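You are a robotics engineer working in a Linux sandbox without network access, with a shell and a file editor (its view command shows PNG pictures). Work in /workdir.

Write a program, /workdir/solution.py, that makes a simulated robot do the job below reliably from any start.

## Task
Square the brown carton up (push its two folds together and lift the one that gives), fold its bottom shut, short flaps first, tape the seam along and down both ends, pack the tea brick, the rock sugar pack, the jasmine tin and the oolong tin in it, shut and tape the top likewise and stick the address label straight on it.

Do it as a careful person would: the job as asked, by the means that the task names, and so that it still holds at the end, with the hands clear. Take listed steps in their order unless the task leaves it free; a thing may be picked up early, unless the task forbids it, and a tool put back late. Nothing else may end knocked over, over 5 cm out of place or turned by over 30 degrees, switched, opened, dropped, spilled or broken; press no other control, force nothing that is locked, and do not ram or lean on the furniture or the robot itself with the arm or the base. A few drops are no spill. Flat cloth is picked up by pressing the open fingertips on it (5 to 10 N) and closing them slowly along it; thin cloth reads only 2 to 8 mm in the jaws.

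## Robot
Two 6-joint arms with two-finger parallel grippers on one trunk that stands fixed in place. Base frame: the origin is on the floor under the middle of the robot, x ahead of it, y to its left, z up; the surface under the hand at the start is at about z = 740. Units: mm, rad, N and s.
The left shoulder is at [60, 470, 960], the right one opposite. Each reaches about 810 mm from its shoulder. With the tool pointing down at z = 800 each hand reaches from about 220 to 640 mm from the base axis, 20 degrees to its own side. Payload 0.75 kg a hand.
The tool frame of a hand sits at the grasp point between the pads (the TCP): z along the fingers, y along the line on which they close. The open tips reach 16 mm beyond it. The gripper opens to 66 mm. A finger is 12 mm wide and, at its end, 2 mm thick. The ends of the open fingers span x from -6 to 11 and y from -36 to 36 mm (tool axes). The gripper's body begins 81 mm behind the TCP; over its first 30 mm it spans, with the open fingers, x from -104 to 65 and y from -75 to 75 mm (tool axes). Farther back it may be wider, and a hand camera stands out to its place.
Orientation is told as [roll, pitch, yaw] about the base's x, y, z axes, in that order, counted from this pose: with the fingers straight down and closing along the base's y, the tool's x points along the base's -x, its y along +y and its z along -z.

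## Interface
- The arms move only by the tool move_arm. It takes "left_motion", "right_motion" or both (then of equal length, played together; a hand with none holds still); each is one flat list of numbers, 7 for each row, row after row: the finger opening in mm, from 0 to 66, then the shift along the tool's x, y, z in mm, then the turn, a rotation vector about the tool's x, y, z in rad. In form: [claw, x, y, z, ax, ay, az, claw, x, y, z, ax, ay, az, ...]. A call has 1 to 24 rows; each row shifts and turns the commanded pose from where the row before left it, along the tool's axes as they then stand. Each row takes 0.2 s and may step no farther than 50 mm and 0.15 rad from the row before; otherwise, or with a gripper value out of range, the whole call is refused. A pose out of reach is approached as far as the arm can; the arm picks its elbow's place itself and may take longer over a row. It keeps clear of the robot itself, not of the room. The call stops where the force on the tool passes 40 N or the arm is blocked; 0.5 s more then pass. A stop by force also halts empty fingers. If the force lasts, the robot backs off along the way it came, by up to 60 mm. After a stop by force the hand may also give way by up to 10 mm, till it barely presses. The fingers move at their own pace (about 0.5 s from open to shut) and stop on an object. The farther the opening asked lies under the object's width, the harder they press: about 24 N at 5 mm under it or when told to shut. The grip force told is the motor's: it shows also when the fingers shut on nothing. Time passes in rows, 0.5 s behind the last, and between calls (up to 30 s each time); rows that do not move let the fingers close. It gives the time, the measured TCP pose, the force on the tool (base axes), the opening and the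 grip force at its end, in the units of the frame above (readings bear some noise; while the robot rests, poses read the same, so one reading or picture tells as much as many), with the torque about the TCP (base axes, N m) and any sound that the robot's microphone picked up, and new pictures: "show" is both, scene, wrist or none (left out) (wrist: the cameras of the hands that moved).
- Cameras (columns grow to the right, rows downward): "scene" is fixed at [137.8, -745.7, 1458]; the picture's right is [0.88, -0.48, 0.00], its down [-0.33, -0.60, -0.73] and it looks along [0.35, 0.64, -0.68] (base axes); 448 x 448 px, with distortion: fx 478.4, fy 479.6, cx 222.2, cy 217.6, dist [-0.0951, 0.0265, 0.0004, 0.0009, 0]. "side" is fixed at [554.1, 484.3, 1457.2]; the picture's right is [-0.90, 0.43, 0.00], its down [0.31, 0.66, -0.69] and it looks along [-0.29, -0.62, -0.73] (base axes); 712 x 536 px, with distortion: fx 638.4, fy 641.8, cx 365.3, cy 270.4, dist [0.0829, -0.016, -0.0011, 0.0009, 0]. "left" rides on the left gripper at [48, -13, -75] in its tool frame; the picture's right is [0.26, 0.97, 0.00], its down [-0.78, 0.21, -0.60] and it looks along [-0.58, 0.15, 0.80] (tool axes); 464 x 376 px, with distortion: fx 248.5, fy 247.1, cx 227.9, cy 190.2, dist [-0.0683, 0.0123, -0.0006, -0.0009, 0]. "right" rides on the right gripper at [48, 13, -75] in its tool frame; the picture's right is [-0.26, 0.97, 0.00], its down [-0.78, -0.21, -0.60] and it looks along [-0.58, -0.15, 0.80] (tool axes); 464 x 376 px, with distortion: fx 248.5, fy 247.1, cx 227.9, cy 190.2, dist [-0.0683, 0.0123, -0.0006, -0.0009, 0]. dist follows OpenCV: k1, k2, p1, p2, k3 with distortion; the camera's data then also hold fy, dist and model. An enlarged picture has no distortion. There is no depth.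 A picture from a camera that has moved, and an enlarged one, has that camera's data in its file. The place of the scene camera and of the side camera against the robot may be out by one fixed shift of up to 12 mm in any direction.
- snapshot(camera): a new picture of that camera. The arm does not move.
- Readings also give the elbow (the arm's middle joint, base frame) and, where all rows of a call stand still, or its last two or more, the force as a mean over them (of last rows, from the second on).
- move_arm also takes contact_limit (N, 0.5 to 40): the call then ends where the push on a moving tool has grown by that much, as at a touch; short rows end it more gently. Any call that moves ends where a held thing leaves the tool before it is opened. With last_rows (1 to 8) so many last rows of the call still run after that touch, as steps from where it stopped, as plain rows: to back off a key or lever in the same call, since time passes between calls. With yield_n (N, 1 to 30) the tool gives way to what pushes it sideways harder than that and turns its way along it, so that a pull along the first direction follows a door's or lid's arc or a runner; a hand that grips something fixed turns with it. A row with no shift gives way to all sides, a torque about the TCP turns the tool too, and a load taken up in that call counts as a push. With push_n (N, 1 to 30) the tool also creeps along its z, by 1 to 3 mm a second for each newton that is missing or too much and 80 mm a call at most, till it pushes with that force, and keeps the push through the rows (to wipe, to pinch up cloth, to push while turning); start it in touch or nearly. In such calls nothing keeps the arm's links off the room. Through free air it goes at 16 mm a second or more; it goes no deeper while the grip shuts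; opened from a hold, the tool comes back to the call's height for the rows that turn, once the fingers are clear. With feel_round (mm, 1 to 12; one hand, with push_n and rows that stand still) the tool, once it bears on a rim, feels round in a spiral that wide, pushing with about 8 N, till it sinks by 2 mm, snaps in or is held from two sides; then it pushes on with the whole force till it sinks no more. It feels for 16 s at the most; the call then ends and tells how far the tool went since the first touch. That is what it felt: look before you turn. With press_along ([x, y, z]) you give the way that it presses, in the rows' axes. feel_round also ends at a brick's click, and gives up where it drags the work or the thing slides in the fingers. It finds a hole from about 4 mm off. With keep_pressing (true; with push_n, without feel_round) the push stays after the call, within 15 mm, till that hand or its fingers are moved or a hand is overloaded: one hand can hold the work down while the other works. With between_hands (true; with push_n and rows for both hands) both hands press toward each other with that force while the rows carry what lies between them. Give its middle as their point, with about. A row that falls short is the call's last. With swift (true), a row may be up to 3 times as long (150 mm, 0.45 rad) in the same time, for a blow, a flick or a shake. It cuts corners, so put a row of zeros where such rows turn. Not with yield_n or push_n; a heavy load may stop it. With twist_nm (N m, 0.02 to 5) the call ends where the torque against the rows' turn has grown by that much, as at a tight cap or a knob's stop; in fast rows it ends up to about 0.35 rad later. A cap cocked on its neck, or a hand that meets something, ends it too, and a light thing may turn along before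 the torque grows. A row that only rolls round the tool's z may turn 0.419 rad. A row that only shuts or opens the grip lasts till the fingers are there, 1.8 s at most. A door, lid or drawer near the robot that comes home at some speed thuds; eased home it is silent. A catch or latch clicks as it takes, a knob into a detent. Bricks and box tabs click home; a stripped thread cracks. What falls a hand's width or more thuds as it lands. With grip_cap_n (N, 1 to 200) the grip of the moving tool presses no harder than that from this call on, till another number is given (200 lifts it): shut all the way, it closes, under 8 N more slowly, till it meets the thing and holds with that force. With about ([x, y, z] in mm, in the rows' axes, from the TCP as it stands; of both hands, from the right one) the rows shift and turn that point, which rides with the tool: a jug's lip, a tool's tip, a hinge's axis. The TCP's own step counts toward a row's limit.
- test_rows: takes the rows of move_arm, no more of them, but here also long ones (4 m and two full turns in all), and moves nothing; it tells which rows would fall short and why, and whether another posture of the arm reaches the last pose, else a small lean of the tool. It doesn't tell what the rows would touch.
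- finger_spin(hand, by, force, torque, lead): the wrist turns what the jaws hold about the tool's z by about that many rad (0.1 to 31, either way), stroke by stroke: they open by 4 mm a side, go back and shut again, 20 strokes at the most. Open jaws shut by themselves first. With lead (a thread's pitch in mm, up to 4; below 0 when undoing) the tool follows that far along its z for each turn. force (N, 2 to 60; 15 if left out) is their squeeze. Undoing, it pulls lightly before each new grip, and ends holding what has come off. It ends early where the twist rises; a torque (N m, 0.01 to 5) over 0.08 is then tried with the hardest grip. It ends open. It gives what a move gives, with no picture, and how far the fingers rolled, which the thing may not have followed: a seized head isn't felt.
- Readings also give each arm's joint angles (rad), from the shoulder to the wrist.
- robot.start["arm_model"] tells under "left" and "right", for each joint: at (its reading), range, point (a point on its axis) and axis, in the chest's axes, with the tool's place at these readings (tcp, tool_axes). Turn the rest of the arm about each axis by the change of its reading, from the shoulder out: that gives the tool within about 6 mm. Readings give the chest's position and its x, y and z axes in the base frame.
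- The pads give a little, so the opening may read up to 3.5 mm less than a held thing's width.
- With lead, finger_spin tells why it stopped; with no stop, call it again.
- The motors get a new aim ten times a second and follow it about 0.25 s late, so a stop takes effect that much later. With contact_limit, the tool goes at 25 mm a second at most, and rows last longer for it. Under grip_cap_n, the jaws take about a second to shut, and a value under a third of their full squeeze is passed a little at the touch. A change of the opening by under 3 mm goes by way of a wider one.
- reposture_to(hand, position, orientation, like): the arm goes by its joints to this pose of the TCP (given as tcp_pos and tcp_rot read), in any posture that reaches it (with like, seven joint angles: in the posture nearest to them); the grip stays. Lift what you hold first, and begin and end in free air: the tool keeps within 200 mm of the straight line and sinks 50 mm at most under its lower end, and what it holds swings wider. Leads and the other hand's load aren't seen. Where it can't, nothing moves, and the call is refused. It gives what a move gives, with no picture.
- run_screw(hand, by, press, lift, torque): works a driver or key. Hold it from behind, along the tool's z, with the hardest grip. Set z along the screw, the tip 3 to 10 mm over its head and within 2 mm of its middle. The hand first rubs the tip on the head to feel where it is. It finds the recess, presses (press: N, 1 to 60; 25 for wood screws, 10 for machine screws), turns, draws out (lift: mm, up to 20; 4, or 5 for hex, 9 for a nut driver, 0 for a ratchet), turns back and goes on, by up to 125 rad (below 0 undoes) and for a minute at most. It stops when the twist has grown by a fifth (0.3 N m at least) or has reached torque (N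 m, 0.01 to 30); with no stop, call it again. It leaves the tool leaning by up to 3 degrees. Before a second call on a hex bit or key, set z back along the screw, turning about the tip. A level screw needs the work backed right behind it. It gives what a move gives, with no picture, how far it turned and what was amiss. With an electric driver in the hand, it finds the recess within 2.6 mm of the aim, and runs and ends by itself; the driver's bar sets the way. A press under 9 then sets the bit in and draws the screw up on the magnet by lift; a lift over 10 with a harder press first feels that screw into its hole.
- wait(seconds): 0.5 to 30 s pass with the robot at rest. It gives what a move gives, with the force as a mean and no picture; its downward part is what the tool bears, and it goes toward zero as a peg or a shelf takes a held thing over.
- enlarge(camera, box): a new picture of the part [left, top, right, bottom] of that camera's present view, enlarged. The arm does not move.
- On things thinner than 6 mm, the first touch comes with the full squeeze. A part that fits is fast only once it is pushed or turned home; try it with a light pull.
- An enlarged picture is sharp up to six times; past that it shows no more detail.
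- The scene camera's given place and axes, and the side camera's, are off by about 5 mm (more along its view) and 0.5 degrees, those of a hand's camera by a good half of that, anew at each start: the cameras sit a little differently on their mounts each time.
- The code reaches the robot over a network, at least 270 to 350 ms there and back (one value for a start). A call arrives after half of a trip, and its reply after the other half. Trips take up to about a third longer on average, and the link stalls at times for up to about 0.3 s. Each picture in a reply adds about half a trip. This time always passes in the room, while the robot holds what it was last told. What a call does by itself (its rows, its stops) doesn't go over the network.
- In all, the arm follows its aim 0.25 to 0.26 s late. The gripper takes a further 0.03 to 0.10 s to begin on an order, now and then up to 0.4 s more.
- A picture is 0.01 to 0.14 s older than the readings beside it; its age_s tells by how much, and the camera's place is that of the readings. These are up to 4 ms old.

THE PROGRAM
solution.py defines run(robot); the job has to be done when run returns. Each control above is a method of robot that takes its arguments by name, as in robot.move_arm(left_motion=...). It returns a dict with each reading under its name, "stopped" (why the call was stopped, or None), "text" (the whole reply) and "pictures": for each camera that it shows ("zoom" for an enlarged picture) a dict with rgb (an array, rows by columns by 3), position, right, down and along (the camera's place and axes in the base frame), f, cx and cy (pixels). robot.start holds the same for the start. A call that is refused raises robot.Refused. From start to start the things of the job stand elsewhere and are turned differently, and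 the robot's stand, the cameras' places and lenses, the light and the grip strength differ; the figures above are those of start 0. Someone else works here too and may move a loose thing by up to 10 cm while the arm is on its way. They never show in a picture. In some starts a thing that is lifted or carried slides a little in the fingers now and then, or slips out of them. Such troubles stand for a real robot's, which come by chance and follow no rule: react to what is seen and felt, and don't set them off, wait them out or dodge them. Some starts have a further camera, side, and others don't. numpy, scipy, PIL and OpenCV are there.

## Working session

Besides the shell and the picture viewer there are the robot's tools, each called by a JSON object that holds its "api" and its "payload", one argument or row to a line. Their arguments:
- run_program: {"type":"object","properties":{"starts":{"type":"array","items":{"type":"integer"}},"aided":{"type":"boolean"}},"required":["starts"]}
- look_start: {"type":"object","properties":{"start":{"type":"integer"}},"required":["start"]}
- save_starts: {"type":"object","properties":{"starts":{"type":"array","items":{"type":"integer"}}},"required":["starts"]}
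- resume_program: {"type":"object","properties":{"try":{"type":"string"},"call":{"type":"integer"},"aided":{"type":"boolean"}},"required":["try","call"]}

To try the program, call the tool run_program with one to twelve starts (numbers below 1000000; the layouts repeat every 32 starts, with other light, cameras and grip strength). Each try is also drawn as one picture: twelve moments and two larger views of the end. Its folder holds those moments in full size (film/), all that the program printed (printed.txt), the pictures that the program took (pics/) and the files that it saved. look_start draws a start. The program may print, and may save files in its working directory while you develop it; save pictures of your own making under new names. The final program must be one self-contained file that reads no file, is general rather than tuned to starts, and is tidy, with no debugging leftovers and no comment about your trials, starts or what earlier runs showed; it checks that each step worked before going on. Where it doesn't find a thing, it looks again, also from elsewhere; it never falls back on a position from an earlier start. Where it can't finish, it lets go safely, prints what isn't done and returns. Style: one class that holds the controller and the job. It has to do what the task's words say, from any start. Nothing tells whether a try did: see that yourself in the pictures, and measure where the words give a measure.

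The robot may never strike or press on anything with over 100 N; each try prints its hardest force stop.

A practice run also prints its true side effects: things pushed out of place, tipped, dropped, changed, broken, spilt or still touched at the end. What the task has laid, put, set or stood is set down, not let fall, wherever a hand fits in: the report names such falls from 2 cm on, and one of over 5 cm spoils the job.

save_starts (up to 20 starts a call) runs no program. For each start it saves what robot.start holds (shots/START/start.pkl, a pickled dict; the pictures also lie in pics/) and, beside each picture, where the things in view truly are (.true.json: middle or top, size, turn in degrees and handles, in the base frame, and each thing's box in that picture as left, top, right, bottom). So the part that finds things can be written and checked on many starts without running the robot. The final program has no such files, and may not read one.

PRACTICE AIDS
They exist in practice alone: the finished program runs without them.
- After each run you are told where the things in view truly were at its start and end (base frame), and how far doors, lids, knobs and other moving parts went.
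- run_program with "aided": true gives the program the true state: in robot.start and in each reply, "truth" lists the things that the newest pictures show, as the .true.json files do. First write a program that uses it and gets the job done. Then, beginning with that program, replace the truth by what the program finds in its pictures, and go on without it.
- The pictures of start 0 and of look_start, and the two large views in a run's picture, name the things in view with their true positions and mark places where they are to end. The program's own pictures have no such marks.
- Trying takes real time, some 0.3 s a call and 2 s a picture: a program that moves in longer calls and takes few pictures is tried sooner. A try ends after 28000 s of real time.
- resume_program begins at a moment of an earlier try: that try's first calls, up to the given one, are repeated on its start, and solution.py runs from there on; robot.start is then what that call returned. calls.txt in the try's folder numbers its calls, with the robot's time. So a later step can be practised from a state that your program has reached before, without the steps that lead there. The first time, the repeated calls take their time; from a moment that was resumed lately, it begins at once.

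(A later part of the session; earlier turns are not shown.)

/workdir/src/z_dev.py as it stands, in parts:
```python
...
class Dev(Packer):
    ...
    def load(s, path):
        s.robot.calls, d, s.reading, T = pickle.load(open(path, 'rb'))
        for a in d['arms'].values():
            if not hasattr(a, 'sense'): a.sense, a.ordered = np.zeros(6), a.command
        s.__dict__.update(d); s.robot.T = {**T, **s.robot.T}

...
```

```bash
cd /workdir; cat src/b_vision.py
```

```text
# -------------------------------------------------------------------------------------------- shapes of the things
# A shape is a list of convex parts, each given by its corners.

HALF_LONG, HALF_WIDE, FLAP, BOARD = 111.5, 81.5, 80.0, 3.0      # the carton: to the middle of its walls; its card
HINGE_SHORT, HINGE_LONG = 47.0, 50.5                            # from the middle of the walls to the flaps' hinges
GOODS = {'tea brick': (85, 52, 26), 'rock sugar pack': (75, 50, 36),
         'jasmine tin': (54, 54, 40), 'oolong tin': (54, 54, 40)}
LABEL_HEIGHT, BOARD_LEAN = 75.0, 28.0


def flat_shape():
    """The flat carton; x runs from the fold that stays to the one that gives."""
    parts = []
    for x, z, half, hinge, slope in ((-80, 1.5, 110, HINGE_LONG, 0), (110, 4.75, 80, HINGE_SHORT, -2),
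                                     (-110, 8, 80, HINGE_SHORT, -2), (80, 11, 110, HINGE_LONG, 0)):
        panels = [grid((-half, -hinge, -1.5), (half, hinge, 1.5))]
        panels += [grid((3.7 - half, side * hinge, -1.5), (half - 3.7, side * (hinge + FLAP), 1.5)) for side in (-1, 1)]
        parts += [panel @ turn(Y, slope).T + [x, 0, z] for panel in panels]
    return parts


def tube_shape(upper, lower, shear=0.0):
    """The squared carton about the middle of its walls, with x along its length and z up its walls.

    The flaps' angles run from 0 (open) to 90 (shut), in the order +x, -x, +y, -y.
    """
    parts = []
    for k, (out, reach, half, hinge) in enumerate(((X, HALF_LONG, 80, HINGE_SHORT), (-X, HALF_LONG, 80, HINGE_SHORT),
                                                   (Y, HALF_WIDE, 110, HINGE_LONG), (-Y, HALF_WIDE, 110, HINGE_LONG))):
        along = np.cross(Z, out)
        parts.append(grid((-1.5, -half, -hinge), (1.5, half, hinge)) @ [out, along, Z] + out * reach)
        for up, angle in ((Z, upper[k]), (-Z, lower[k])):
            axes = [out * cos(angle) + up * sin(angle), along, up * cos(angle) - out * sin(angle)]
            parts.append(grid((-1.5, 3.7 - half, 0), (1.5, half - 3.7, FLAP)) @ axes + out * reach + up * hinge)
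    return [part @ [X, X * sin(shear) + Y * cos(shear), Z] for part in parts]


def ring(half_x, half_y, z):
    return np.array([p for p in grid((-1, -1, 0), (1, 1, 0), (5, 5, 1)) if abs(p).max() == 1]) * (half_x, half_y, 0) + Z * z


def goods_model(name):
    length, width, height = GOODS[name]
    low, high = (-length / 2, -width / 2, 0), (length / 2, width / 2, height)
    tin = length == width
    points = (drum(0, 0, 19, height * 0.6, height)[::3] if tin else
              grid((9 - length / 2, 9 - width / 2, height), (length / 2 - 9, width / 2 - 9, height), (4, 3, 1)))
    return SimpleNamespace(parts=[drum(0, 0, width / 2, 0, height) if tin else grid(low, high)], boxes=[(low, high)],
                           colour=name, points=points, around=None, yaws=[0] if tin else range(0, 180, 20),
                           inside='coloured', outside=('table', 'dark'))


def board_face(up, across):
    return [[u * sin(BOARD_LEAN), a, u * cos(BOARD_LEAN)] for u in up for a in across]


# What the things look like. The gun's x runs from the middle of its handle to its nose, the label's from its free
# end to the feeder, and the instruction board's from the middle of its foot to its back.
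MODELS = {
    'tape gun': SimpleNamespace(
        parts=[drum(130, 26, 54, 5, 53), grid((-60, -10, 15), (70, 10, 43))],
        boxes=[((-60, -11, 0), (76, 11, 44)), ((76, -30, 0), (186, 81, 58)), ((186, -46, 0), (248, 25, 56))],
        colour='red', points=np.vstack([grid((-50, 0, 38), (60, 0, 38), (8, 1, 1)), drum(130, 26, 25, 53, 53)[::5]]),
        around=None, yaws=range(0, 360, 15), inside='coloured', outside=('table',)),
    'board': SimpleNamespace(
        parts=[np.array(board_face((0, 297), (-210, 210)))],
        boxes=[((k * 35 - 3, -215, 0), (170, 215, k * 66 + 66)) for k in range(4)],
        colour='white', points=np.array(board_face((14, 100, 190), (-195, -100, 0, 100, 195))),
        around=np.array(board_face([12], (-232, 232)) + [[-20, y, 0] for y in (-180, -60, 60, 180)]),
        yaws=range(-45, 50, 9), inside='white', outside=('table',)),
    'label': SimpleNamespace(
        parts=[grid((-50, -35, LABEL_HEIGHT), (50, 35, LABEL_HEIGHT + 0.2))],
        boxes=[((-28, -60, 0), (93, 60, 76)), ((-50, -35, 68), (0, 35, 76))],
        colour='white', points=ring(43, 28, LABEL_HEIGHT), around=ring(63, 48, LABEL_HEIGHT), yaws=range(-90, 90, 15),
        inside='white', outside=('table', 'dark')),
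    **{name: goods_model(name) for name in GOODS}}
REGIONS = {'tape gun': ((200, -760), (600, -300)), 'board': ((520, -600), (840, 100)), 'goods': ((200, -400), (720, 440))}


# ------------------------------------------------------------------------------------------------------------ pictures

PLAIN_TINT = (-0.2, 0.0, 90.0)


def chroma(rgb):
    """Warmth, greenness and brightness of each pixel."""
    r, g, b = np.moveaxis(np.log(cv2.GaussianBlur(rgb, (0, 0), 0.8).astype(np.float32) + 2), -1, 0)
    return r - b, g - (r + b) / 2, np.exp((r + g + b) / 3)


def project(view, points, pose=None):
    position, axes = pose or view.pose
    local = (points - position) @ axes
    depth = np.maximum(local[..., 2], 5)
    x, y = local[..., 0] / depth, local[..., 1] / depth
    k1, k2, p1, p2 = view.distortion[:4]
    r2 = np.minimum(x * x + y * y, 2.5)
    radial = 1 + k1 * r2 + k2 * r2 * r2
    bent = x * radial + 2 * p1 * x * y + p2 * (r2 + 2 * x * x), y * radial + p1 * (r2 + 2 * y * y) + 2 * p2 * x * y
    return np.stack(bent, -1) * view.focal + view.centre


def sample(image, pixels):
    """The image's values at those pixels; zero outside of it."""
    flat = pixels.reshape(-1, 2).astype(np.float32)
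    padded = np.pad(flat, ((0, -len(flat) % 1024), (0, 0))).reshape(-1, 1024, 2)
    values = cv2.remap(image.astype(np.float32, copy=False), padded, None, cv2.INTER_LINEAR)
    return values.reshape(-1, *image.shape[2:])[:len(flat)].reshape(pixels.shape[:-1] + image.shape[2:])


def make_view(picture):
    distortion = picture.get('dist')
    axes = np.column_stack([picture['right'], picture['down'], picture['along']])
    told = np.array(picture['position'], float), Rotation.from_matrix(axes).as_matrix()
    return SimpleNamespace(rgb=picture['rgb'], told=told, pose=told, size=np.array(picture['rgb'].shape[1::-1]),
                           distortion=np.zeros(4) if distortion is None else distortion,
                           focal=np.array([picture['f'], picture.get('fy') or picture['f']]),
                           centre=np.array([picture['cx'], picture['cy']]) - 0.5)


def table_tint(view):
    """The table's chroma in this picture: that of the coolest part of what lies where the table is."""
    pixels = project(view, grid((290, -700, TABLE), (600, 400, TABLE), (40, 90, 1)))
    values = sample(np.dstack(chroma(view.rgb)), pixels[((pixels > 0) & (pixels < view.size - 1)).all(1)])
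    if len(values) < 200:
        return None
    values = values[values[:, 2] >= np.percentile(values[:, 2], 40)]
    return np.median(values[values[:, 0] <= np.percentile(values[:, 0], 35)], 0)


def colour_masks(rgb, tint):
    """Which pixels may belong to what, judged by their colour against the table's."""
    warm, green, light = chroma(rgb)
    warm, green, light = warm - tint[0], green - tint[1], light / tint[2]
    table = (warm < 0.1) & (np.abs(green) < 0.09) & (light > 0.3)
    grey = (np.abs(warm - 0.25) < 0.17) & (np.abs(green) < 0.09)
    return {'table': table,
            'coloured': ~table & ~grey & (light > 0.15),
            'dark': grey & (light < 0.8),
            'white': grey & (light > 1.1),
            'card': (warm > 0.62) & (warm < 1.12) & (np.abs(green - 0.06) < 0.09) & (light > 0.25),
            'red': (warm > 0.9) & (green < -0.2),
            'orange': (warm > 1.15) & (green > -0.12),
            'tea brick': (warm > 0.44) & (warm < 0.7) & (np.abs(green - 0.04) < 0.07) & (light > 0.95),
            'rock sugar pack': (warm > 1.15) & (green > -0.12),
            'jasmine tin': (green > 0.2) & (warm < 0.65),
            'oolong tin': (green < -0.15) & (warm < 0.85)}


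def outline(view, parts):
    """Points on a shape's silhouette, as weights of its corners, with their pixels and outward normals."""
    corners = np.vstack(parts)
    local = (corners - view.pose[0]) @ view.pose[1]
    if local[:, 2].min() < 15:
        return np.zeros((0, len(corners))), np.zeros((0, 2)), np.zeros((0, 2))
    plain = (local[:, :2] / local[:, 2:] * view.focal).astype(np.float32)
    covered = np.zeros(view.size[::-1], np.uint8)
    weights, pixels, normals, first = [], [], [], 0
    for part in parts:
        hull = first + cv2.convexHull(plain[first:first + len(part)], returnPoints=False).ravel()
        ahead = np.roll(hull, -1)
        lengths = np.linalg.norm(plain[ahead] - plain[hull], axis=1)
        counts = np.clip(lengths / 5, 1, 40).astype(int)
        side = np.repeat(np.arange(len(hull)), counts)
        t = np.concatenate([(np.arange(n) + 0.5) / n for n in counts])[:, None]
        begin, end = np.eye(len(corners))[hull[side]], np.eye(len(corners))[ahead[side]]
        mix = begin * (1 - t) + end * t
        here = project(view, mix @ corners)
        tangent = project(view, (mix + 0.01 * (end - begin)) @ corners) - here
        rim = np.clip(np.vstack([here, project(view, part)]), -3000, 3000)
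        cv2.fillConvexPoly(covered, cv2.convexHull((rim * 8).astype(np.int32)), 1, shift=3)
        keep = lengths[side] > (3 if len(part) > 8 else 9)
        weights.append(mix[keep])
        pixels.append(here[keep])
        normals.append((tangent[:, ::-1] * [1, -1] / (np.linalg.norm(tangent, axis=1)[:, None] + 1e-9))[keep])
        first += len(part)
    weights, pixels, normals = np.vstack(weights), np.vstack(pixels), np.vstack(normals)
    if not len(pixels):
        return weights, pixels, normals
    free = ((pixels > 3) & (pixels < view.size - 4)).all(1)
    for step in (1.8, 5):
        free &= sample(covered, pixels + normals * step) < 0.3
    return weights[free], pixels[free], normals[free]


def find_edges(view, pixels, normals, reach, inside, outside):
    """Seeks along each normal for a step from the inside colour to an outside one: where found, and at what pixel."""
    if not len(pixels):
        return np.zeros(0, bool), pixels
    steps = np.arange(-2 * int(reach) - 11, 2 * int(reach) + 12) / 2
    line = pixels[:, None] + normals[:, None] * steps[:, None]
    colour = sample(view.rgb, line)
    within, beyond = sample(view.masks[inside], line), sample(sum(view.masks[name] for name in outside), line)
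    middle = np.arange(11, len(steps) - 11)

    def mean(values, low, high):
        return np.mean([values[:, middle + k] for k in range(low, high)], 0)

    contrast = mean(colour, -3, 0) - mean(colour, 1, 4)
    axis = np.array([1, 0, -1]) if inside == 'card' else None
    strength = np.linalg.norm(contrast, axis=2) if axis is None else contrast @ axis
    strength *= (mean(within, -9, -2) > 0.6) & (mean(beyond, 4, 11) > 0.55)
    best = (strength * (1 - 0.3 * (steps[middle] / (reach + 1)) ** 2)).argmax(1)
    rows = np.arange(len(pixels))
    near = middle[best][:, None] + np.arange(-4, 5)
    slope = colour[rows[:, None], near - 1] - colour[rows[:, None], near + 1]
    weight = np.maximum((slope * (contrast[rows, best][:, None] if axis is None else axis)).sum(2), 0) ** 2 + 1e-9
    return strength[rows, best] > 4, pixels + normals * ((weight * steps[near]).sum(1) / weight.sum(1))[:, None]


def match(view, parts, reach, inside='card', outside=('table',)):
    """The edges in a picture that answer a shape's silhouette, sought that many mm to either side."""
    weights, pixels, normals = outline(view, parts)
    scale = view.focal[0] / np.linalg.norm(np.vstack(parts).mean(0) - view.pose[0])
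    found, edges = find_edges(view, pixels, normals, np.clip(reach * scale, 2, 30), inside, outside)
    return SimpleNamespace(view=view, weights=weights[found], edges=edges[found], normals=normals[found], scale=scale,
                           sought=len(pixels))


def misses(edges, corners, pose=None):
    """By how many mm the silhouette misses each edge."""
    return ((project(edges.view, edges.weights @ corners, pose) - edges.edges) * edges.normals).sum(1) / edges.scale


def fit(views, shape, guess, spread, reaches=(14, 7, 3), **colours):
    """Fits the numbers of a shape to its silhouettes: the numbers, and the share of the outline that agrees."""
    guess, spread = np.array(guess, float), np.array(spread, float)
    change = np.zeros(len(guess))
    for reach in reaches:
        parts = shape(guess + change * spread)
        matches = [match(view, parts, reach, **colours) for view in views]

        def errors(c):
            corners = np.vstack(shape(guess + c * spread))
            return np.concatenate([misses(edges, corners) for edges in matches] + [c])

        result = least_squares(errors, change, loss='cauchy', f_scale=max(1.2, reach / 4), max_nfev=12)
        change = result.x
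    agreeing = (np.abs(result.fun[:-len(guess)]) < 2.5).sum()
    return guess + change * spread, agreeing / max(1, sum(edges.sought for edges in matches))


def search(views, colour, points, places, around=None):
    """Of the places (x, y, yaw), the one where a thing's points show its colour best, and how well (up to 1).

    A point that shows the table counts against a place, and so does the colour at the points around the thing.
    """
    points, around = swept(points, places), None if around is None else swept(around, places)
    scores, seen = np.zeros(len(places)), np.full(len(places), 0.5)
    for view in views:
        own = cv2.blur(view.masks[colour].astype(np.float32), (3, 3))
        middles = project(view, points.mean(1))
        here = ((middles > 0) & (middles < view.size)).all(1)
        if here.any():
            seen += here
            scores[here] += sample(own - view.masks['table'], project(view, points[here])).mean(1)
            if around is not None:
                scores[here] -= sample(own, project(view, around[here])).mean(1)
    best = (scores / np.sqrt(seen)).argmax()
    return places[best], scores[best] / seen[best]


def places_near(place, distance, angle, counts):
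    return grid((-distance, -distance, -angle), (distance, distance, angle), counts) + place[:3]


def nudged(pose, change):
    return pose[0] + pose[1] @ change[:3], pose[1] @ rotation(change[3:])


def sight(view, parts):
    """Corrects the pose of a picture's camera, which may be several degrees out, by a carton at a known place."""
    corners, start = np.vstack(parts), view.pose
    weights, pixels, normals = (a[::2] for a in outline(view, parts))
    if len(pixels) < 20:
        return
    contrast = cv2.blur(view.masks['card'].astype(np.float32) - view.masks['table'], (5, 5))
    shifts, middle, best = grid((-60, -60), (60, 60), (31, 31))[:, None], pixels.mean(0), -np.inf
    for angle in np.radians(np.arange(-9, 10, 3)):
        tried = (pixels - middle) @ spin(2, angle)[:2, :2] + middle + shifts
        score = (sample(contrast, tried - normals * 6) - sample(contrast, tried + normals * 6)).mean(1)
        if score.max() > best:
            best, found = score.max(), tried[score.argmax()]
    edges = SimpleNamespace(view=view, weights=weights, edges=found, normals=normals, scale=1.0)
    change = np.zeros(6)
    for reach, slack in ((18, 1), (9, 10), (5, 15), (3, 15)):
        spread = np.array([slack] * 3 + [0.1] * 3)
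        change = spread * least_squares(lambda c: np.r_[misses(edges, corners, nudged(start, c * spread)), c],
                                        change / spread, loss='soft_l1', max_nfev=10).x
        view.pose = nudged(start, change)
        edges = match(view, parts, reach)


def find_flat(views, near=None):
    """The flat carton's place. Its two ends are told apart by the slots between the flaps of its upper layer."""
    points = grid((-175, -115, 8), (175, 115, 8), (9, 7, 1))
    around = np.array([p for p in grid((-212, -152, 0), (212, 152, 0), (11, 9, 1)) if max(abs(p[:2]) - (200, 140)) > 0])
    places = grid((280, -480, -180), (560, -40, -6), (15, 23, 30)) if near is None else places_near(near, 110, 40, [12] * 3)
    place, score = search(views, 'card', points, places, around)
    place, agreeing = fit(views, lambda v: [placed(part, v) for part in flat_shape()], place, (20, 20, 6), (20, 9, 4))
    if score < 0.15 or agreeing < 0.1:
        raise Trouble('the flat carton is not in view')
    if near is not None:
        return place
    half = grid((-42, 60, 11), (-18, 120, 11), (17, 12, 1)).reshape(17, 12, 3)
    lines, darkness = np.stack([half, half * (1, -1, 1)], 1), []
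    for turned in (0, 180):
        light = [sample(view.rgb[..., 0], project(view, placed(lines, place + (0, 0, turned)))) for view in views]
        light = np.median(light, -1) + 5
        darkness.append((1 - light.min(1) / np.median(light, 1)).sum())
    return place + (0, 0, 180 * np.argmax(darkness))


def find(views, name, places):
    """Seeks a thing at those places and fits its outline there: its place, or None if it does not show."""
    model = MODELS[name]
    place = search(views, model.colour, model.points, places, model.around)[0]
    finer = places_near(place, 12, 12, (7, 7, 7 if len(model.yaws) > 1 else 1))
    place, score = search(views, model.colour, model.points, finer, model.around)
    place, agreeing = fit(views, lambda v: [placed(part, v) for part in model.parts], place, (8, 8, 8), (8, 4, 2.5),
                          inside=model.inside, outside=model.outside)
    return place if score > 0.2 and agreeing > 0.1 else None
```

```bash
cd /workdir; cat src/d_square.py src/e_shut.py src/z_dev.py; cat tmp/run.py; cat tmp/off.py; cat tmp/sh.sh; cat tmp/clr.py
```

```text
    # --------------------------------------------------------------------------------------------------- squaring

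    def see_flat(self):
        self.park()
        self.note_flat(find_flat(self.snap(*HANDS, 'scene'), self.places['carton']))
        return self.places['carton']

    def fold_poses(self, place):
        """The left hand's pose with its open fingertips at the fold that stays; the right's at the one that gives."""
        left, right = lean(place[2], 28, 180), lean(place[2] + 180, 22, 180)
        return by_tip(placed(X * -190 + Z * 5, place), left, TIP_EDGE), by_tip(placed(X * 190 + Z * 4, place), right, TIP_EDGE)

    def flat_goal(self, place):
        """Where the flat carton leaves room for both hands and for its own opening."""
        rim = np.vstack([ring(190, 130, 8), grid((-145, -130, 8), (145, 130, 8), (4, 2, 1))])
        walls = grid((0, -130, 0), (1, 130, 0), (1, 9, 1)) + (np.linspace(0, 115, 5)[:, None] * (Z - X))[:, None] - X * 190
        hands = [position - Z * TABLE + hand_points(gap) @ axes.T + X * away
                 for (position, axes), gap, away in zip(self.fold_poses((0, 0, 0)), (WIDE, 0), (-8, 15))]
        goals = np.vstack([place, grid((340, -330, -102), (440, -180, -66), (6, 16, 7))])
        room = self.free_around(swept(np.vstack([rim, *walls, *hands]), goals))
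        change = goals - place
        change[:, 2] = wrap(change[:, 2])
        way = np.min([self.free_around(swept(rim, place + change * t)) for t in (0.2, 0.4, 0.6, 0.8)], 0)
        support = swept(grid((-200, -50, 0), (200, 50, 0)), goals)[..., 0].min(1) - self.edge
        position, axes = self.fold_poses((0, 0, 0))[0]
        wrists = swept([position - Z * TABLE - axes[:, 2] * HAND_LENGTH], goals)[:, 0] - self.arms['left'].shift
        reach = UPPER_ARM + FOREARM - np.linalg.norm(wrists - SHOULDER['left'], axis=1)
        scores = np.minimum.reduce([room, way + 10, support + 5, reach - 12, np.full(len(goals), 16)])
        scores -= np.linalg.norm((goals - FLAT_PLACE) * (0.1, 0.06, 0.35), axis=1)
        scores[0] += 5
        return goals[scores.argmax()]

    def pressing_way(self, hand, tracks):
        """Poses in which the shut fingertips follow one of those lists of points."""
        def plan(points, swing, tilt):
            return [by_tip(point, lean(bearing(points[2] - SHOULDER[hand]) + swing, tilt)) for point in points]

        return self.choose(hand, plan, tracks, (0, 20, -20), (25, 35, 45, 52), gap=0, ignore=('table', 'carton', OTHER[hand]))

    def slide_flat(self):
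        """Slides the flat carton under two fingertips to where it can be opened."""
        for _ in range(4):
            place = self.see_flat()
            change = self.flat_goal(place) - place
            change[2] = wrap(change[2])
            if not change.any():
                return
            stops = place + np.linspace(0, min(1, 45 / (abs(change[2]) + 1)), 5)[:, None] * change
            tracks = np.swapaxes(swept(np.vstack([ring(150, 85, 9), ring(110, 40, 9)]), stops), 0, 1)
            tracks = tracks[np.linalg.norm(tracks - SHOULDER['left'], axis=2).max(1).argsort()]
            ways = {'left': self.pressing_way('left', tracks[:8])}
            opposite = 1.5 * placed(np.zeros(3), place) - 0.5 * ways['left'][0][0]
            ways['right'] = self.pressing_way('right', tracks[np.linalg.norm(tracks[:, 0] - opposite, axis=1).argsort()[:3]])
            for hand, way in ways.items():
                self.travel(hand, shifted(way[0], Z * 30), 0)
            self.settle(*HANDS, within=4)
            self.move({hand: [(*way[0], Z * -6)] for hand, way in ways.items()}, step=12)
            drag = {hand: unit(way[-1][0] - way[0][0]) * 1.5 - Z * 6 for hand, way in ways.items()}
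            self.move({hand: [(*pose, drag[hand]) for pose in way[1:]] for hand, way in ways.items()}, step=12)
            self.move({hand: [(*shifted(way[-1], Z * 70), Z * 0)] for hand, way in ways.items()})
            self.note_flat(stops[-1])
        self.see_flat()

    def touch_down(self, hand, pose, force):
        """Lowers a hand to a pose on a surface, and tells by how much the surface is higher than was thought."""
        self.go(hand, (*shifted(pose, -Z * 3), -Z * force), step=8)
        return self.pose(hand)[0][2] - pose[0][2]

    def open_tube(self, push, height):
        """Pushes the flat carton's folds together and lifts the one that gives, on past upright as card springs back."""
        place = self.places['carton']
        toward = -heading(place[2])
        left, right = self.fold_poses(place)
        left, right = shifted(left, toward * 10), shifted(right, -toward * 14)
        self.travel('left', shifted(left, Z * 45), WIDE)
        self.travel('right', shifted(right, Z * 45), 0)
        self.move({'left': [shifted(left, Z * 14)], 'right': [shifted(right, Z * 14)]}, step=15)
        self.settle(*HANDS, within=2.5)
        self.touch_down('left', left, 6)
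        right = shifted(right, Z * (self.touch_down('right', right, 12) + height))
        self.rep('down')
        self.go('right', (*right, Z * 0), step=8)
        self.settle('right', within=1)
        self.rep('hover')
        left, right = shifted(left, -toward * 10 - Z * 3), shifted(right, toward * 14)
        self.move({'left': [(*left, -Z * 6), (*left, -Z * 6 - toward * push * 0.8)],
                   'right': [right, (*right, toward * push)]}, step=5)
        self.rep('push'); self.tr()
        hinge = placed(X * 30 + Z * 3, place) + toward * 3

        def arc(angle, forward_push, down=0.0, radius=160.0):
            point = hinge + radius * (Z * sin(angle) - toward * cos(angle))
            return *by_tip(point, right[1], TIP_EDGE), toward * forward_push - Z * down

        self.go('right', shifted(right, Z * 25), step=3)
        self.rep('lift'); self.tr()
        self.move({'left': [(*left, -Z * 6 - toward * 3)], 'right': [arc(25, 7)]}, step=5)
        self.go('right', arc(40, 6, 1), step=6)
        self.rep('40'); self.tr()
        if np.dot(self.tip('right') - hinge, -toward) > 143:
            self.move({'left': [(*left, Z * 0), shifted(left, toward * 15), shifted(left, toward * 15 + Z * 70)],
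                       'right': [(*right, toward * 3), (*shifted(right, -toward * 15), Z * 0),
                                 shifted(right, Z * 70 - toward * 15)]}, step=10)
            return False
        self.go('right', arc(55, 6, 4), arc(70, 6, 10), arc(84, 5, 18), step=8)
        self.rep('84'); self.tr()
        self.move({'left': [(*shifted(left, toward * 8 + Z * 12), Z * 0), shifted(left, toward * 35 + Z * 60),
                            shifted(left, toward * 110 + Z * 150), shifted(left, toward * 170 + Z * 200)],
                   'right': [arc(87, 4, 19), arc(93, 2, 18), arc(99, 0, 15), arc(105, 0, 12)]}, step=25)
        self.rep('105'); self.tr()
        self.go('right', arc(115, 0, 9), arc(125, 0, 7), arc(134, 0, 7), step=8)
        self.rep('137'); self.tr()
        self.go('right', arc(125, 0, 4), arc(110, 0, 3), arc(98, 0, 2), arc(90, 0, 0, 166), step=6)
        self.go('right', arc(84, 0, 0, 180), arc(78, 0, 0, 215), step=10)
        self.note_carton(np.r_[placed(X * -80, place)[:2], place[2] + 180], lying=True, sealed=False, shear=5, flaps=[0] * 4)
        return True

    def work_place(self):
        """Where the carton is best shut, taped and turned over: within reach of both arms and clear of the things."""
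        body = np.vstack([ring(120, 90, 20), ring(120, 135, 60), grid((120, -90, 70), (190, 90, 70), (2, 5, 1))])
        goals = grid((370, -250, WORK_PLACE[2]), (430, -150, WORK_PLACE[2]), (7, 11, 1))
        support = swept(ring(113, 83, 0), goals)[..., 0].min(1) - self.edge
        scores = np.minimum.reduce([self.free_around(swept(body, goals)), support + 25, np.full(len(goals), 25)])
        return goals[(scores - np.linalg.norm(goals - WORK_PLACE, axis=1) * 0.2).argmax()]

    def stand_up(self, goal):
        """Takes the carton by its far long flap, the upper one while it lies, and stands it square at the goal."""
        carton, start = self.carton, self.places['carton']
        far = self.middle_height()
        change = np.r_[goal[:2] - start[:2], wrap(goal[2] - start[2])]

        def plan(along, skew, roll):
            poses = []
            for t, lift in ((0, 0), (0.02, 8), (0.2, 14), (0.4, 12), (0.6, 10), (0.8, 10), (1, 10)):
                tilt, shear = 90 * (1 - t) * carton.lying, carton.shear * (1 - t)
                height = far * cos(tilt) + (HALF_WIDE * cos(shear) + 1.5) * sin(tilt) + lift
                point = turn(X, -tilt) @ (along - HALF_WIDE * sin(shear), -HALF_WIDE * cos(shear), HINGE_LONG + FLAP - 15)
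                axes = turn(X, -tilt * 8 / 9) @ turn(Y, skew) @ DOWN @ turn(Z, roll)
                poses.append((placed(point + Z * height, start + change * t), turn(Z, start[2] + change[2] * t) @ axes))
            return [backed(poses[0], 50)] + poses + [shifted(poses[-1], Z * 70)]

        way = self.choose('right', plan, (0, 25, 50), (0, -15, 15, -30, 30), (0, 180), gap=50, ignore=('carton',))
        self.travel('right', way[0], 50)
        self.settle('right')
        self.go('right', way[1], step=20)
        if not 1 < self.grip('right', 0) < 7:
            self.grip('right', 50)
            self.go('right', way[0])
            raise Trouble('the flap was missed')
        self.go('right', *way[2:-1], step=18)
        self.settle('right', within=3)
        self.go('right', (*shifted(way[-2], -Z * 10), -Z * 2), step=6)
        self.note_carton(goal, lying=False, shear=0.0)
        self.rep('set'); self.tr()
        if not carton.sealed:
            push = [self.on_carton((HALF_LONG + off, 55, far + 25), lean(180, 50)) for off in (62, -12, 40)]
            self.travel('left', push[0][:2], 0)
            self.go('left', push[1], step=8)
            self.rep('square'); self.tr()
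            self.go('left', push[2], step=8)
            self.rep('back'); self.tr()
        self.grip('right', 40)
        self.go('right', (*way[-1], Z * 0))

    # ------------------------------------------------------------------------------------------------------ shutting

    def middle_height(self):
        """How far the middle of the standing carton's walls is above the table."""
        return HINGE_LONG + (BOARD / 2 if self.carton.sealed else FLAP)

    def flap_point(self, outward, across, angle, radius, off=5.0):
        """A point off the outer face of the upper flap on that side, when the flap is folded by that angle."""
        reach, hinge = (HALF_LONG, HINGE_SHORT) if outward[0] else (HALF_WIDE, HINGE_LONG)
        return (outward * (reach - radius * sin(angle) + off * cos(angle)) + across
                + Z * (self.middle_height() + hinge + radius * cos(angle) + off * sin(angle)))

    def fold_short_flaps(self):
        """Folds both short flaps in against each other; then the open right fingers take over and hold both."""
        self.note_carton(self.places['carton'] - (0, 0, self.carton.shear / 2), shear=0.0)
        upright, finger = turn(Z, -10) @ turn(X, -5) @ frame(-Z, -Y), np.array([2.5, WIDE / 2, 16])
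        left, right = [], []
        for angle, off, push, down in ((0, 28, 0, 0), (0, 5, 0, 0), (25, 4, 2, 2), (50, 4, 2, 4), (75, 3, 1, 5), (100, 2, 0, 5)):
            left.append(self.on_carton(self.flap_point(X, Y * 3, angle * 1.05, 62 - angle / 10, off + 2),
                                       lean(180, 51), (-push, 0, -down)))
            right.append(self.on_carton(self.flap_point(-X, Y * (6 + angle / 8), angle, 62, off), upright, (push, 0, -down), finger))
        self.travel('left', left[0][:2], 0)
        self.travel('right', shifted(right[0], Z * 55), WIDE)
        self.go('right', right[0], step=20)
        self.settle(*HANDS, within=2.5)
        for k in range(1, 6):
            self.move({'left': left[k:k + 1], 'right': right[k:k + 1]}, step=9)
            self.rep('pushed'); self.tr()
        self.settle(*HANDS, within=4)
        self.rep('shorts'); self.tr()
        self.go('right', self.on_carton((0, 19, self.middle_height() + HINGE_SHORT - 11), upright, (0, 0, -7)), step=5)
        self.rep('centre'); self.robot.snapshot(camera='side'); self.tr()
        self.go('left', (*shifted(left[-1], Z * 25), Z * 0), backed(shifted(left[-1], Z * 25), 100), step=15)
        self.rep('handed'); self.robot.snapshot(camera='side'); self.tr()

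    def fold_long_flaps(self):
        """The left hand pinches the far long flap and turns it over the short ones, which frees the right hand to shut
        the near one. Then the open left fingers shut the far flap and hold both down."""
        def pinch(angle, down):
            point = self.flap_point(-Y, X * 86, angle, 46, 0)
            return self.on_carton(point, turn(X, -angle) @ lean(180, 47), (0, 0, -down), np.zeros(3))

        self.travel('left', backed(pinch(0, 0), 75), 56, margin=15)
        self.settle('left', within=3)
        self.go('left', pinch(0, 0), step=20)
        self.settle('left', within=3)
        self.grip('left', 0)
        self.rep('pinch'); self.tr()
        self.go('left', pinch(16, 2), pinch(32, 4), pinch(46, 6), step=9)
        self.rep('rolled'); self.robot.snapshot(camera='side'); self.tr()
        self.go('right', (*shifted(self.aim('right'), Z * 30), Z * 0), shifted(self.aim('right'), Z * 130), step=15)
        self.rep('up'); self.tr()
        right = [self.on_carton(self.flap_point(Y, X * 5, angle, radius, off), lean(-90, 55), (0, -push, -down))
                 for angle, radius, off, push, down in ((0, 68, 32, 0, 0), (0, 68, 6, 0, 0), (25, 66, 5, 2, 2.5),
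                                                        (50, 62, 5, 2, 4.5), (75, 58, 5, 1, 6), (93, 56, 5, 0, 7))]
        self.travel('right', right[0][:2], 0)
        self.settle('right', within=3)
        self.go('right', *right[1:], step=9)
        self.rep('near'); self.robot.snapshot(camera='side'); self.tr()
        self.go('left', pinch(60, 4), pinch(40, 0), step=9)
        self.grip('left', 24)
        self.go('left', backed(self.aim('left'), 75), step=15)
        self.rep('out'); self.robot.snapshot(camera='side'); self.tr()
        outer = np.array([2.5, 26, 16])
        left = [self.on_carton(self.flap_point(-Y, X * 72, angle, radius, off), lean(180, 50), (0, 0, -down), outer)
                for angle, radius, off, down in ((20, 66, 25, 0), (33, 64, 5, 0), (50, 62, 5, 4), (75, 58, 5, 7), (92, 55, 5, 13))]
        self.arms['left'].gap = 52
        self.go('left', backed(left[0], 70), left[0])
        self.settle('left', within=3)
        self.go('left', *left[1:], step=9)
        self.rep('both'); self.tr()
        self.go('right', (*backed(right[-1], 15), Z * 0), backed(right[-1], 90))
        self.note_carton(self.places['carton'], flaps=[90] * 4)
        self.rep('held'); self.robot.snapshot(camera='side'); self.tr()


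# DEV -------------------------------------------------------------------------------------------------------------
import pickle, glob, time, traceback
np.set_printoptions(precision=1, suppress=True, linewidth=200)


class Proxy:
    def __init__(s, robot):
        s.robot, s.start, s.Refused, s.calls, s.T, s.new = robot, robot.start, robot.Refused, 0, {}, {}
        s.note(robot.start)

    def note(s, r):
        s.new = {t['name']: t for t in r.get('truth', [])} or s.new
        s.T.update(s.new)

    def __getattr__(s, k):
        def f(**a):
            s.calls += 1
            r = getattr(s.robot, k)(**a)
            s.note(r)
            return r
        return f


class Dev(Packer):
    def save(s, tag):
        d = {k: v for k, v in s.__dict__.items() if k not in ('robot', 'reading')}
        pickle.dump((s.robot.calls, d, {k: v for k, v in s.reading.items() if k != 'pictures'}, s.robot.T), open(f'st_{tag}.pkl', 'wb'))
        print(f'[{tag} call {s.robot.calls} t {s.reading["clock"]:.0f} cpu {time.process_time():.0f}]')

    def load(s, path):
        s.robot.calls, d, s.reading, T = pickle.load(open(path, 'rb'))
        for a in d['arms'].values():
            if not hasattr(a, 'sense'): a.sense, a.ordered = np.zeros(6), a.command
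        s.__dict__.update(d); s.robot.T = {**T, **s.robot.T}

    def tr(s, tag=''):
        T = s.robot.T; c = T.get('brown carton'); e = ''
        if c and not s.carton.lying:
            P = s.places['carton']; d = np.array(c['centre'][:2]) - P[:2]; yaw = P[2] + wrap(c['yaw'] - P[2], 180)
            n = heading(yaw + 90)[:2]; d = d - n * 81.5 * np.sign(d @ n)
            e = 'off(a,y,yaw) %.0f %.0f %.0f z %.0f tilt %.0f' % (d @ heading(P[2])[:2], d @ heading(P[2] + 90)[:2], yaw - P[2], c['centre'][2], c['tilt'])
        print('   ', tag, e or c and (np.array(c['centre']), c['yaw'], c['tilt']), ' '.join(''.join(w[0] for w in k.split()[2:4]).upper() + '=%.0f' % t['now'] for k, t in sorted(T.items()) if 'now' in t and abs(t['now']) > 1.5 and k.split()[2:4] not in (['back', 'wall'], ['right', 'wall'])))

    def cs(s, tag=''):
        T = s.robot.new; g = lambda n: np.array(T['brown carton' + n]['centre']) if 'brown carton' + n in T else None
        e = None
        for p, q, k in ((' left wall', ' right wall', 0), (' front wall', ' back wall', 0)):
            if g(p) is not None and g(q) is not None: e = ((g(p) + g(q)) / 2)[:2] - s.places['carton'][:2]
        print(s.robot.calls, tag, 'seen', s.seen[1], 'agree %.2f' % s.seen[2], 'true-seen', e); s.tr('   ')

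    def rep(s, tag='', *hands):
        print(s.robot.calls, tag, *[f"{h[0]} F{np.round(s.reading[h + '_force'])} lag{(s.pose(h)[0] - s.aim(h)[0]).round()} g{s.opening(h):.0f}" for h in hands or HANDS], [l[-12:] for l in s.reading['text'].split('\n') if 'heard' in l] or '')


def begin(robot, resume=None):
    if resume is None:
        return Dev(Proxy(robot))
    job = Dev.__new__(Dev); job.robot = Proxy(robot)
    job.load(glob.glob(f'/workdir/runs/{resume[0]:03d}_start{resume[1]}/st_{resume[2]}.pkl')[0])
    return job


def guarded(f):
    def run(robot):
        try:
            f(robot)
        except Exception:
            print(traceback.format_exc()[-700:])
    return run

@guarded
def run(robot):
    j=begin(robot,(70,20,'survey'))
    j.slide_flat(); j.save('slid')
    j.open_tube(15,4); j.see_carton(); j.cs(); j.save('tube')
    g=j.work_place(); print(g)
    j.stand_up(g); j.see_carton(); j.cs(); j.save('stood')
    j.fold_short_flaps(); j.save('shorts')
    j.fold_long_flaps(); j.save('longs')
import sys,time,pickle,json,glob,os; sys.path.insert(0,'tmp')
os.system('cat src/[a-x]_*.py > tmp/core.py')
from core import *
np.set_printoptions(precision=1,suppress=True,linewidth=200)
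def load(n,s,tag):
    c,d,r,T=pickle.load(open(f'runs/{n:03d}_start{s}/st_{tag}.pkl','rb')); j=Packer.__new__(Packer); j.__dict__.update(d); j.reading=r; j.T=T; return j
def draw(v,shapes=(),z=1.0,gain=1.3):
    im=cv2.resize((v.rgb*gain).clip(0,255).astype(np.uint8),None,fx=z,fy=z,interpolation=cv2.INTER_CUBIC)
    for parts in shapes:
        for p in outline(v,parts)[1]: cv2.circle(im,tuple(((p+.5)*z*8-4).astype(int)),6,(0,255,0),-1,shift=3)
    return im
def sheet(ims,cols,out='tmp/o.png'):
    h,w=max(i.shape[0] for i in ims),max(i.shape[1] for i in ims); S=np.zeros((-(-len(ims)//cols)*h,cols*w,3),np.uint8)
    for k,i in enumerate(ims): S[k//cols*h:k//cols*h+i.shape[0],k%cols*w:k%cols*w+i.shape[1]]=i; cv2.putText(S,str(k),(k%cols*w+3,k//cols*h+14),0,.5,(255,255,0))
    cv2.imwrite(out,S[...,::-1])
#!/bin/bash
# sh.sh rundir cam n cols width : sheet of the last n pictures
cd /workdir; python3 dev/sheet.py tmp/o.png ${4:-3} ${5:-448} $(ls runs/$1*/pics/*$2.png | sort -V | tail -$3)
from off import *
def parts(gap):
    P={}
    for s in (-1,1):
        P['f%+d'%s]=np.vstack([grid((-3-24*t,gap/2,16-62*t),(8+11*t,gap/2+2+24*t,16-62*t),(5,3,1))*[1,s,1] for t in np.linspace(.25,1,12)]+[grid((-27,gap/2,-72),(19,gap/2+26,-46),(5,3,4))*[1,s,1]])
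    P['rail']=grid((-20,-75,-98),(20,75,-72),(6,31,4)); P['d405']=grid((-108,-21,-133),(-65,21,-93),(7,7,7))
    P['cam']=grid((20,-24,-92),(62,24,-72),(7,7,4)); P['motor']=grid((-65,-25,-165),(20,25,-100),(12,6,8))
    return P
def panels(flaps):
    T=tube_shape(flaps,[0]*4); out={}
    for k,n in enumerate(('+a','-a','near','far')):
        for m,i in (('wall',3*k),('flap',3*k+1)):
            c=T[i]; ax=np.array([c[4]-c[0],c[2]-c[0],c[1]-c[0]]); L=np.linalg.norm(ax,axis=1)
            out[n+m]=(c.mean(0),(ax/L[:,None]).T,L/2)
    return out
def report(tag,point,axes,gap,flaps,tip=TIP,lim=14):
    pos=np.array(point,float)-axes@tip; r=[]
    for pn,p in parts(gap).items():
        for bn,b in panels(flaps).items():
            d=distance_to(b,pos+p@axes.T).min()
            if d<lim: r.append('%s/%s %.0f'%(pn,bn,d))
    print(tag,'; '.join(r))
def fp(outward,across,angle,radius,off):
    reach,hinge=(HALF_LONG,HINGE_SHORT) if outward[0] else (HALF_WIDE,HINGE_LONG)
    return outward*(reach-radius*sin(angle)+off*cos(angle))+across+Z*(hinge+radius*cos(angle)+off*sin(angle))
if __name__=='__main__':
    up=turn(Z,-10)@turn(X,-5)@frame(-Z,-Y); fin=np.array([2.5,33,16])
    for a in (0,25,50,75,100):
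        report('L old %d'%a,fp(X,Y*24,a*1.1,64-a/11,5),lean(180,50-a/12),0,[a*1.1,a,0,0])
        report('L new %d'%a,fp(X,Y*10,a*1.05,60-a/10,5),lean(180,56),0,[a*1.05,a,0,0])
        report('R %d'%a,fp(-X,Y*27,a,62,4),up,66,[a*1.05,a,0,0],fin)
    for far in (0,25,48): report('R hold %d'%far,(0,22,HINGE_SHORT-11),up,66,[100,100,0,far])
    for a,n in ((0,0),(25,0),(48,0),(48,45),(48,70),(48,90),(62,90)): report('pinch %d %d'%(a,n),fp(-Y,X*80,a,50,0),turn(X,-a)@lean(180,60),3,[88,88,n,a],np.zeros(3))
    for a in (33,50,75,90): report('final %d'%a,fp(-Y,X*72,a,60,5),lean(180,50),52,[90,90,90,a],np.array([2.5,26,16]))
```

View /workdir/start0/pics/000_side.png

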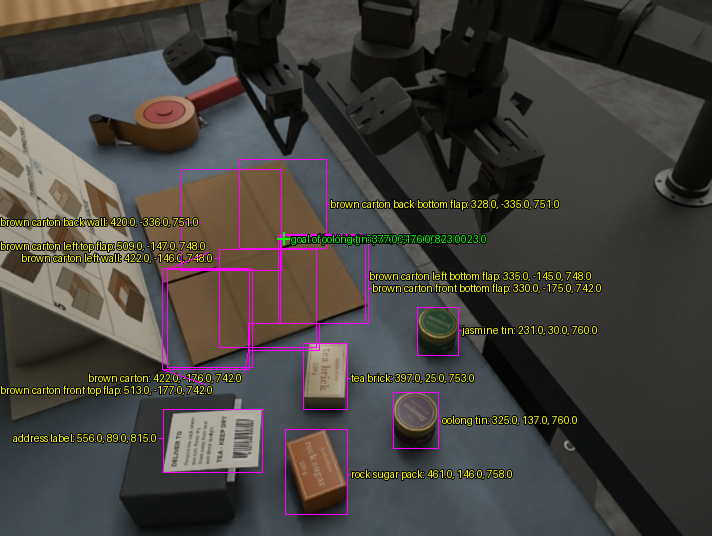

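```bash
cd /workdir; ls shots/0 shots/0/pics; python3 -c "
import json
d=json.load(open(__import__('glob').glob('shots/0/pics/*side*.true.json')[0]))
for t in (d if isinstance(d,list) else d.get('things',d)): print(t)
"; ls tmp; cat tmp/pack.py | head -60
```

```text
shots/0:
pics
start.pkl

shots/0/pics:
000_left.json
000_left.png
000_left.true.json
000_right.json
000_right.png
000_right.true.json
000_scene.json
000_scene.png
000_scene.true.json
000_side.json
000_side.png
000_side.true.json
{'name': 'brown carton', 'centre': [422.0, -176.0, 742.0], 'size': [220.0, 101.0, 4.0], 'yaw': -91.0, 'tilt': 0, 'foot_top_z': [740.0, 743.0], 'box': [248, 323, 319, 350]}
{'name': 'tea brick', 'centre': [397.0, 25.0, 753.0], 'size': [85.0, 52.0, 26.0], 'yaw': 63.0, 'tilt': 0, 'foot_top_z': [740.0, 766.0], 'box': [303, 343, 347, 409]}
{'name': 'brown carton inside', 'top': [377.0, -176.0, 823.0], 'size': [208.0, 148.0], 'yaw': -91.0}
{'name': 'rock sugar pack', 'centre': [461.0, 146.0, 758.0], 'size': [75.0, 50.0, 36.0], 'yaw': 86.0, 'tilt': 0, 'foot_top_z': [740.0, 776.0], 'box': [285, 429, 347, 514]}
{'name': 'jasmine tin', 'centre': [231.0, 30.0, 760.0], 'size': [54.0, 54.0, 40.0], 'yaw': -58.0, 'tilt': 0, 'foot_top_z': [740.0, 780.0], 'box': [417, 307, 458, 355]}
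{'name': 'oolong tin', 'centre': [325.0, 137.0, 760.0], 'size': [54.0, 54.0, 40.0], 'yaw': 112.0, 'tilt': 0, 'foot_top_z': [740.0, 780.0], 'box': [393, 392, 438, 448]}
{'name': 'address label', 'centre': [556.0, 89.0, 815.0], 'size': [70.0, 100.0, 0.0], 'yaw': -112.0, 'tilt': 0, 'foot_top_z': [814.0, 816.0], 'box': [163, 409, 262, 472]}
{'name': 'brown carton left bottom flap', 'centre': [335.0, -145.0, 748.0], 'handles': [[302.0, -170.0, 749.0]], 'moves': 'turns', 'axis': [-0.01, -1.0, 0.03], 'pivot': [375.0, -146.0, 748.0], 'now': 0.0, 'shut_open': [90.0, 0.0], 'box': [278, 235, 365, 323]}
{'name': 'brown carton front bottom flap', 'centre': [330.0, -175.0, 742.0], 'handles': [[298.0, -139.0, 742.0]], 'moves': 'turns', 'axis': [0.01, 1.0, 0.0], 'pivot': [371.0, -176.0, 742.0], 'now': 0.0, 'shut_open': [90.0, 0.0], 'box': [280, 234, 368, 323]}
{'name': 'brown carton left wall', 'centre': [422.0, -146.0, 748.0], 'moves': 'turns', 'axis': [-1.0, 0.01, 0.0], 'pivot': [421.0, -226.0, 749.0], 'now': 2.0, 'shut_open': [90.0, 0.0], 'box': [219, 249, 316, 347]}
{'name': 'brown carton back bottom flap', 'centre': [328.0, -335.0, 751.0], 'handles': [[296.0, -370.0, 751.0]], 'moves': 'turns', 'axis': [-0.01, -1.0, 0.0], 'pivot': [369.0, -336.0, 751.0], 'now': 0.0, 'shut_open': [90.0, 0.0], 'box': [239, 159, 326, 248]}
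{'name': 'brown carton back wall', 'centre': [420.0, -336.0, 751.0], 'moves': 'turns', 'axis': [-1.0, 0.01, 0.0], 'pivot': [418.0, -446.0, 749.0], 'now': 178.0, 'shut_open': [90.0, 0.0], 'box': [181, 169, 281, 270]}
{'name': 'brown carton left top flap', 'centre': [509.0, -147.0, 748.0], 'handles': [[542.0, -148.0, 748.0]], 'moves': 'turns', 'axis': [0.01, 1.0, -0.03], 'pivot': [469.0, -147.0, 748.0], 'now': 0.0, 'shut_open': [90.0, 0.0], 'box': [167, 269, 252, 367]}
{'name': 'brown carton front top flap', 'centre': [513.0, -177.0, 742.0], 'handles': [[545.0, -178.0, 742.0]], 'moves': 'turns', 'axis': [-0.01, -1.0, 0.0], 'pivot': [472.0, -177.0, 742.0], 'now': 0.0, 'shut_open': [90.0, 0.0], 'box': [162, 268, 249, 369]}
{'name': 'brown carton right bottom flap', 'centre': [332.0, -365.0, 745.0], 'handles': [[300.0, -339.0, 744.0]], 'moves': 'turns', 'axis': [0.01, 1.0, -0.03], 'pivot': [373.0, -366.0, 745.0], 'now': -0.0, 'shut_open': [90.0, 0.0]}
{'name': 'brown carton right wall', 'centre': [419.0, -366.0, 745.0], 'moves': 'turns', 'axis': [-1.0, 0.01, 0.0], 'pivot': [420.0, -286.0, 743.0], 'now': 2.0, 'shut_open': [90.0, 0.0]}
057_start6.pkl
058_start14.pkl
058_start16.pkl
a.py
board.py
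cal1.py
cal2.py
cal3.py
cal4.py
clr.py
col.py
col2.py
core.py
err1.py
fing0.pkl
fing1.pkl
fing2.pkl
fr.py
fr2.py
fric.py
lay.pkl
lay.py
lay0.png
lay1.png
o.png
off.py
ov.py
pack.py
run.py
s.png
sh.sh
stiff.py
stiff2.py
stiff3.py
t1.py
t2.py
t3.py
t4.py
z.png
import sys; sys.path.insert(0,'/workdir/dev')
from geo import *
from scipy.optimize import differential_evolution
c=np.array([400,-145,0.]); a=np.array([np.cos(D(150)),np.sin(D(150)),0]); n=np.cross(a,Z)
def cn(lo,hi,k=(2,2,2)): return np.stack(np.meshgrid(*[np.linspace(p,q,m) for p,q,m in zip(lo,hi,k)],indexing='ij'),-1).reshape(-1,3)
H=np.vstack([cn([-20,-75,-98],[20,75,-72]),cn([-108,-21,-133],[-65,21,-93],(5,2,2)),cn([42,2,-92],[62,24,-72]),cn([-40,-24,-165],[15,24,-98],(2,2,4))])
F=lambda g:np.vstack([cn([-3-24*t,-g/2-2-24*t,16-62*t],[8+11*t,g/2+2+24*t,16-62*t],(2,2,1)) for t in(0,.15,.3,.6,1)])
items=[('tea',85,52,26),('sugar',75,50,36),('tin',54,54,40),('tin',54,54,40)]
def outline(it):
    if it[0]=='tin': t=np.arange(16)*np.pi/8; return np.c_[27*np.cos(t),27*np.sin(t)]
    P=cn([-it[1]/2,-it[2]/2,0],[it[1]/2,it[2]/2,0],(5,3,1))[:,:2]; return P
OL=[outline(i) for i in items]
def sd(P,it,p,u):
    d=P[:,:2]-p
    if it[0]=='tin': return np.linalg.norm(d,axis=1)-27
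    q=abs(np.c_[d@u,d@[-u[1],u[0]]])-[it[1]/2,it[2]/2]
def ev(v,pr=False):
    out=[]; done=[]
    for k,it in enumerate(items):
        x,y,az,t=v[4*k:4*k+4]; u=np.array([np.cos(D(az)),np.sin(D(az))]); p=np.array([x,y]); R=lean(az,t,'d405_up')
        T=np.array([x,y,749+it[3]+(15 if k else 13)])
        P=H@R.T+T; d=np.minimum(107-abs(P[:,0]),77-abs(P[:,1])); up=P[:,2]-925
        hc=np.where(up>0,np.hypot(np.maximum(d,0),up),d).min()
        O=p+OL[k]@np.array([u,[-u[1],u[0]]]); Fp=F(it[2]+8)@R.T+T
        wc=min((107-abs(O[:,0])).min(),(77-abs(O[:,1])).min(),(107-abs(Fp[:,0])).min(),(77-abs(Fp[:,1])).min())
        ic=99
        for it2,p2,u2 in done:
            ic=min(ic,sd(O,it2,p2,u2).min(),np.maximum(sd(Fp,it2,p2,u2),Fp[:,2]-749-it2[3]).min())
        done.append((it,p,u))
        M=np.column_stack([-a,n,Z]); q,m=ik('right',c+M@T,M@R)
        out+=[hc,wc,ic*.8,m-15,(q[4]-.2)*70,(3.05-abs(q[5]))*50]
        if pr: print(it[0],np.round([x,y,az,t]),round(hc),round(wc),round(ic),round(m),q)
    out=np.array(out); return -(-np.log(np.exp(-out/1.5).sum())*1.5)

from scipy.optimize import minimize
for v in([54,21,54,28,-48,-24,-122,30,-13,42,100,33,10,-43,-69,35],[-54,21,126,28,48,-24,-58,30,13,42,70,30,-10,-43,-120,35],[54,21,54,28,50,-24,-54,30,-40,42,110,33,-40,-43,-120,35],[-54,21,126,28,-50,-24,-126,30,40,42,60,30,40,-43,-60,35],[-50,-23,-122,30,-55,25,130,29,20,-42,-60,35,55,40,50,33],[42,-23,-38,27,-49,-23,-121,30,-11,41,97,34,62,39,50,36],[-54,21,126,28,54,21,54,28,-30,-42,-120,35,30,-43,-60,35]):
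    r=minimize(ev,np.array(v,float),method='Powell',options=dict(maxfev=2500)); print(-r.fun); ev(r.x,True)
```

```bash
cd /workdir; cat tmp/lay.py | head -50; cat tmp/t4.py | head -40
```

```text
import sys; sys.path.insert(0,'dev')
from vis import *
ims=[]
xs=np.arange(850,100,-3.); ys=np.arange(420,-780,-3.); P=np.stack([*np.meshgrid(xs,ys,indexing='ij'),np.full((len(xs),len(ys)),745.)],-1)
LAY={}
for s in range(32):
    st=pickle.load(open(f'shots/{s}/start.pkl','rb')); T={}; best=None
    for cam in st['pictures']:
        for t in json.load(open(f'shots/{s}/pics/000_{cam}.true.json'))['things']: T[t['name']]=t
    for cam in('scene','side'):
        c=st['pictures'][cam]; uv=proj(c,P.reshape(-1,3)).reshape(*P.shape[:2],2).astype(np.float32); im=cv2.remap(c['rgb'],uv[...,0],uv[...,1],1)
        best=im if best is None else np.where((im.mean(2)>best.mean(2)+25)[...,None]&(best.mean(2)<45)[...,None],im,best)
    im=np.ascontiguousarray((best*1.4).clip(0,255).astype(np.uint8)); px=lambda p:(int((420-p[1])/3),int((850-p[0])/3))
    for k,t in T.items():
        if 'size' in t and 'centre' in t and 'carton' not in k:
            q=np.array(t['centre'])+np.array([[-1,-1,0],[1,-1,0],[1,1,0],[-1,1,0]])*t['size']/2@Rz(D(t['yaw'])).T; cv2.polylines(im,[np.array([px(p) for p in q])],True,(255,255,0),1)
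    q=np.array([400,-145,0])+np.array([[-1,-1,0],[1,-1,0],[1,1,0],[-1,1,0]])*[113,83,0]@Rz(D(150)).T; cv2.polylines(im,[np.array([px(p) for p in q])],True,(0,255,0),1)
    for y in(-470,470): cv2.circle(im,px([168,y]),3,(255,0,255),-1)
    cv2.putText(im,str(s),(4,16),0,.6,(0,255,255),2); ims.append(im); LAY[s]=T
pickle.dump(LAY,open('tmp/lay.pkl','wb'))
for k in(0,1): cv2.imwrite(f'tmp/lay{k}.png',np.vstack([np.hstack(ims[i:i+4]) for i in range(k*16,k*16+16,4)])[...,::-1])
from off import *
def truth(T,name):
    if name=='tape gun': t=T['red tape gun']; return np.r_[t['handles'][0][:2],t['yaw']]
    if name=='label': t=T['address label']; return np.r_[t['centre'][:2],t['yaw']+90]
    if name=='board': return np.zeros(3)
    t=T[name]; return np.r_[t['centre'][:2],t['yaw']]
for s in(7,22,26):
    j=load(59,s,'cal'); V=j.survey_views; j.obstacles={'carton':[block(j.places['flat'],(-190,-130,0),(190,130,14))]}
    for name in MODELS:
        t=time.time(); lo,hi={'tape gun':((200,-750),(600,-300)),'board':((500,-600),(850,100))}.get(name,((200,-300),(720,420)))
        p=find(V,name,j.spots(name,lo,hi,24 if name in('board','tape gun') else 16))
        if p is not None: j.note(name,p); e=p-truth(j.T,name); e[2]=wrap(e[2],180); print(e,round(time.time()-t,1))
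        else: print()
```

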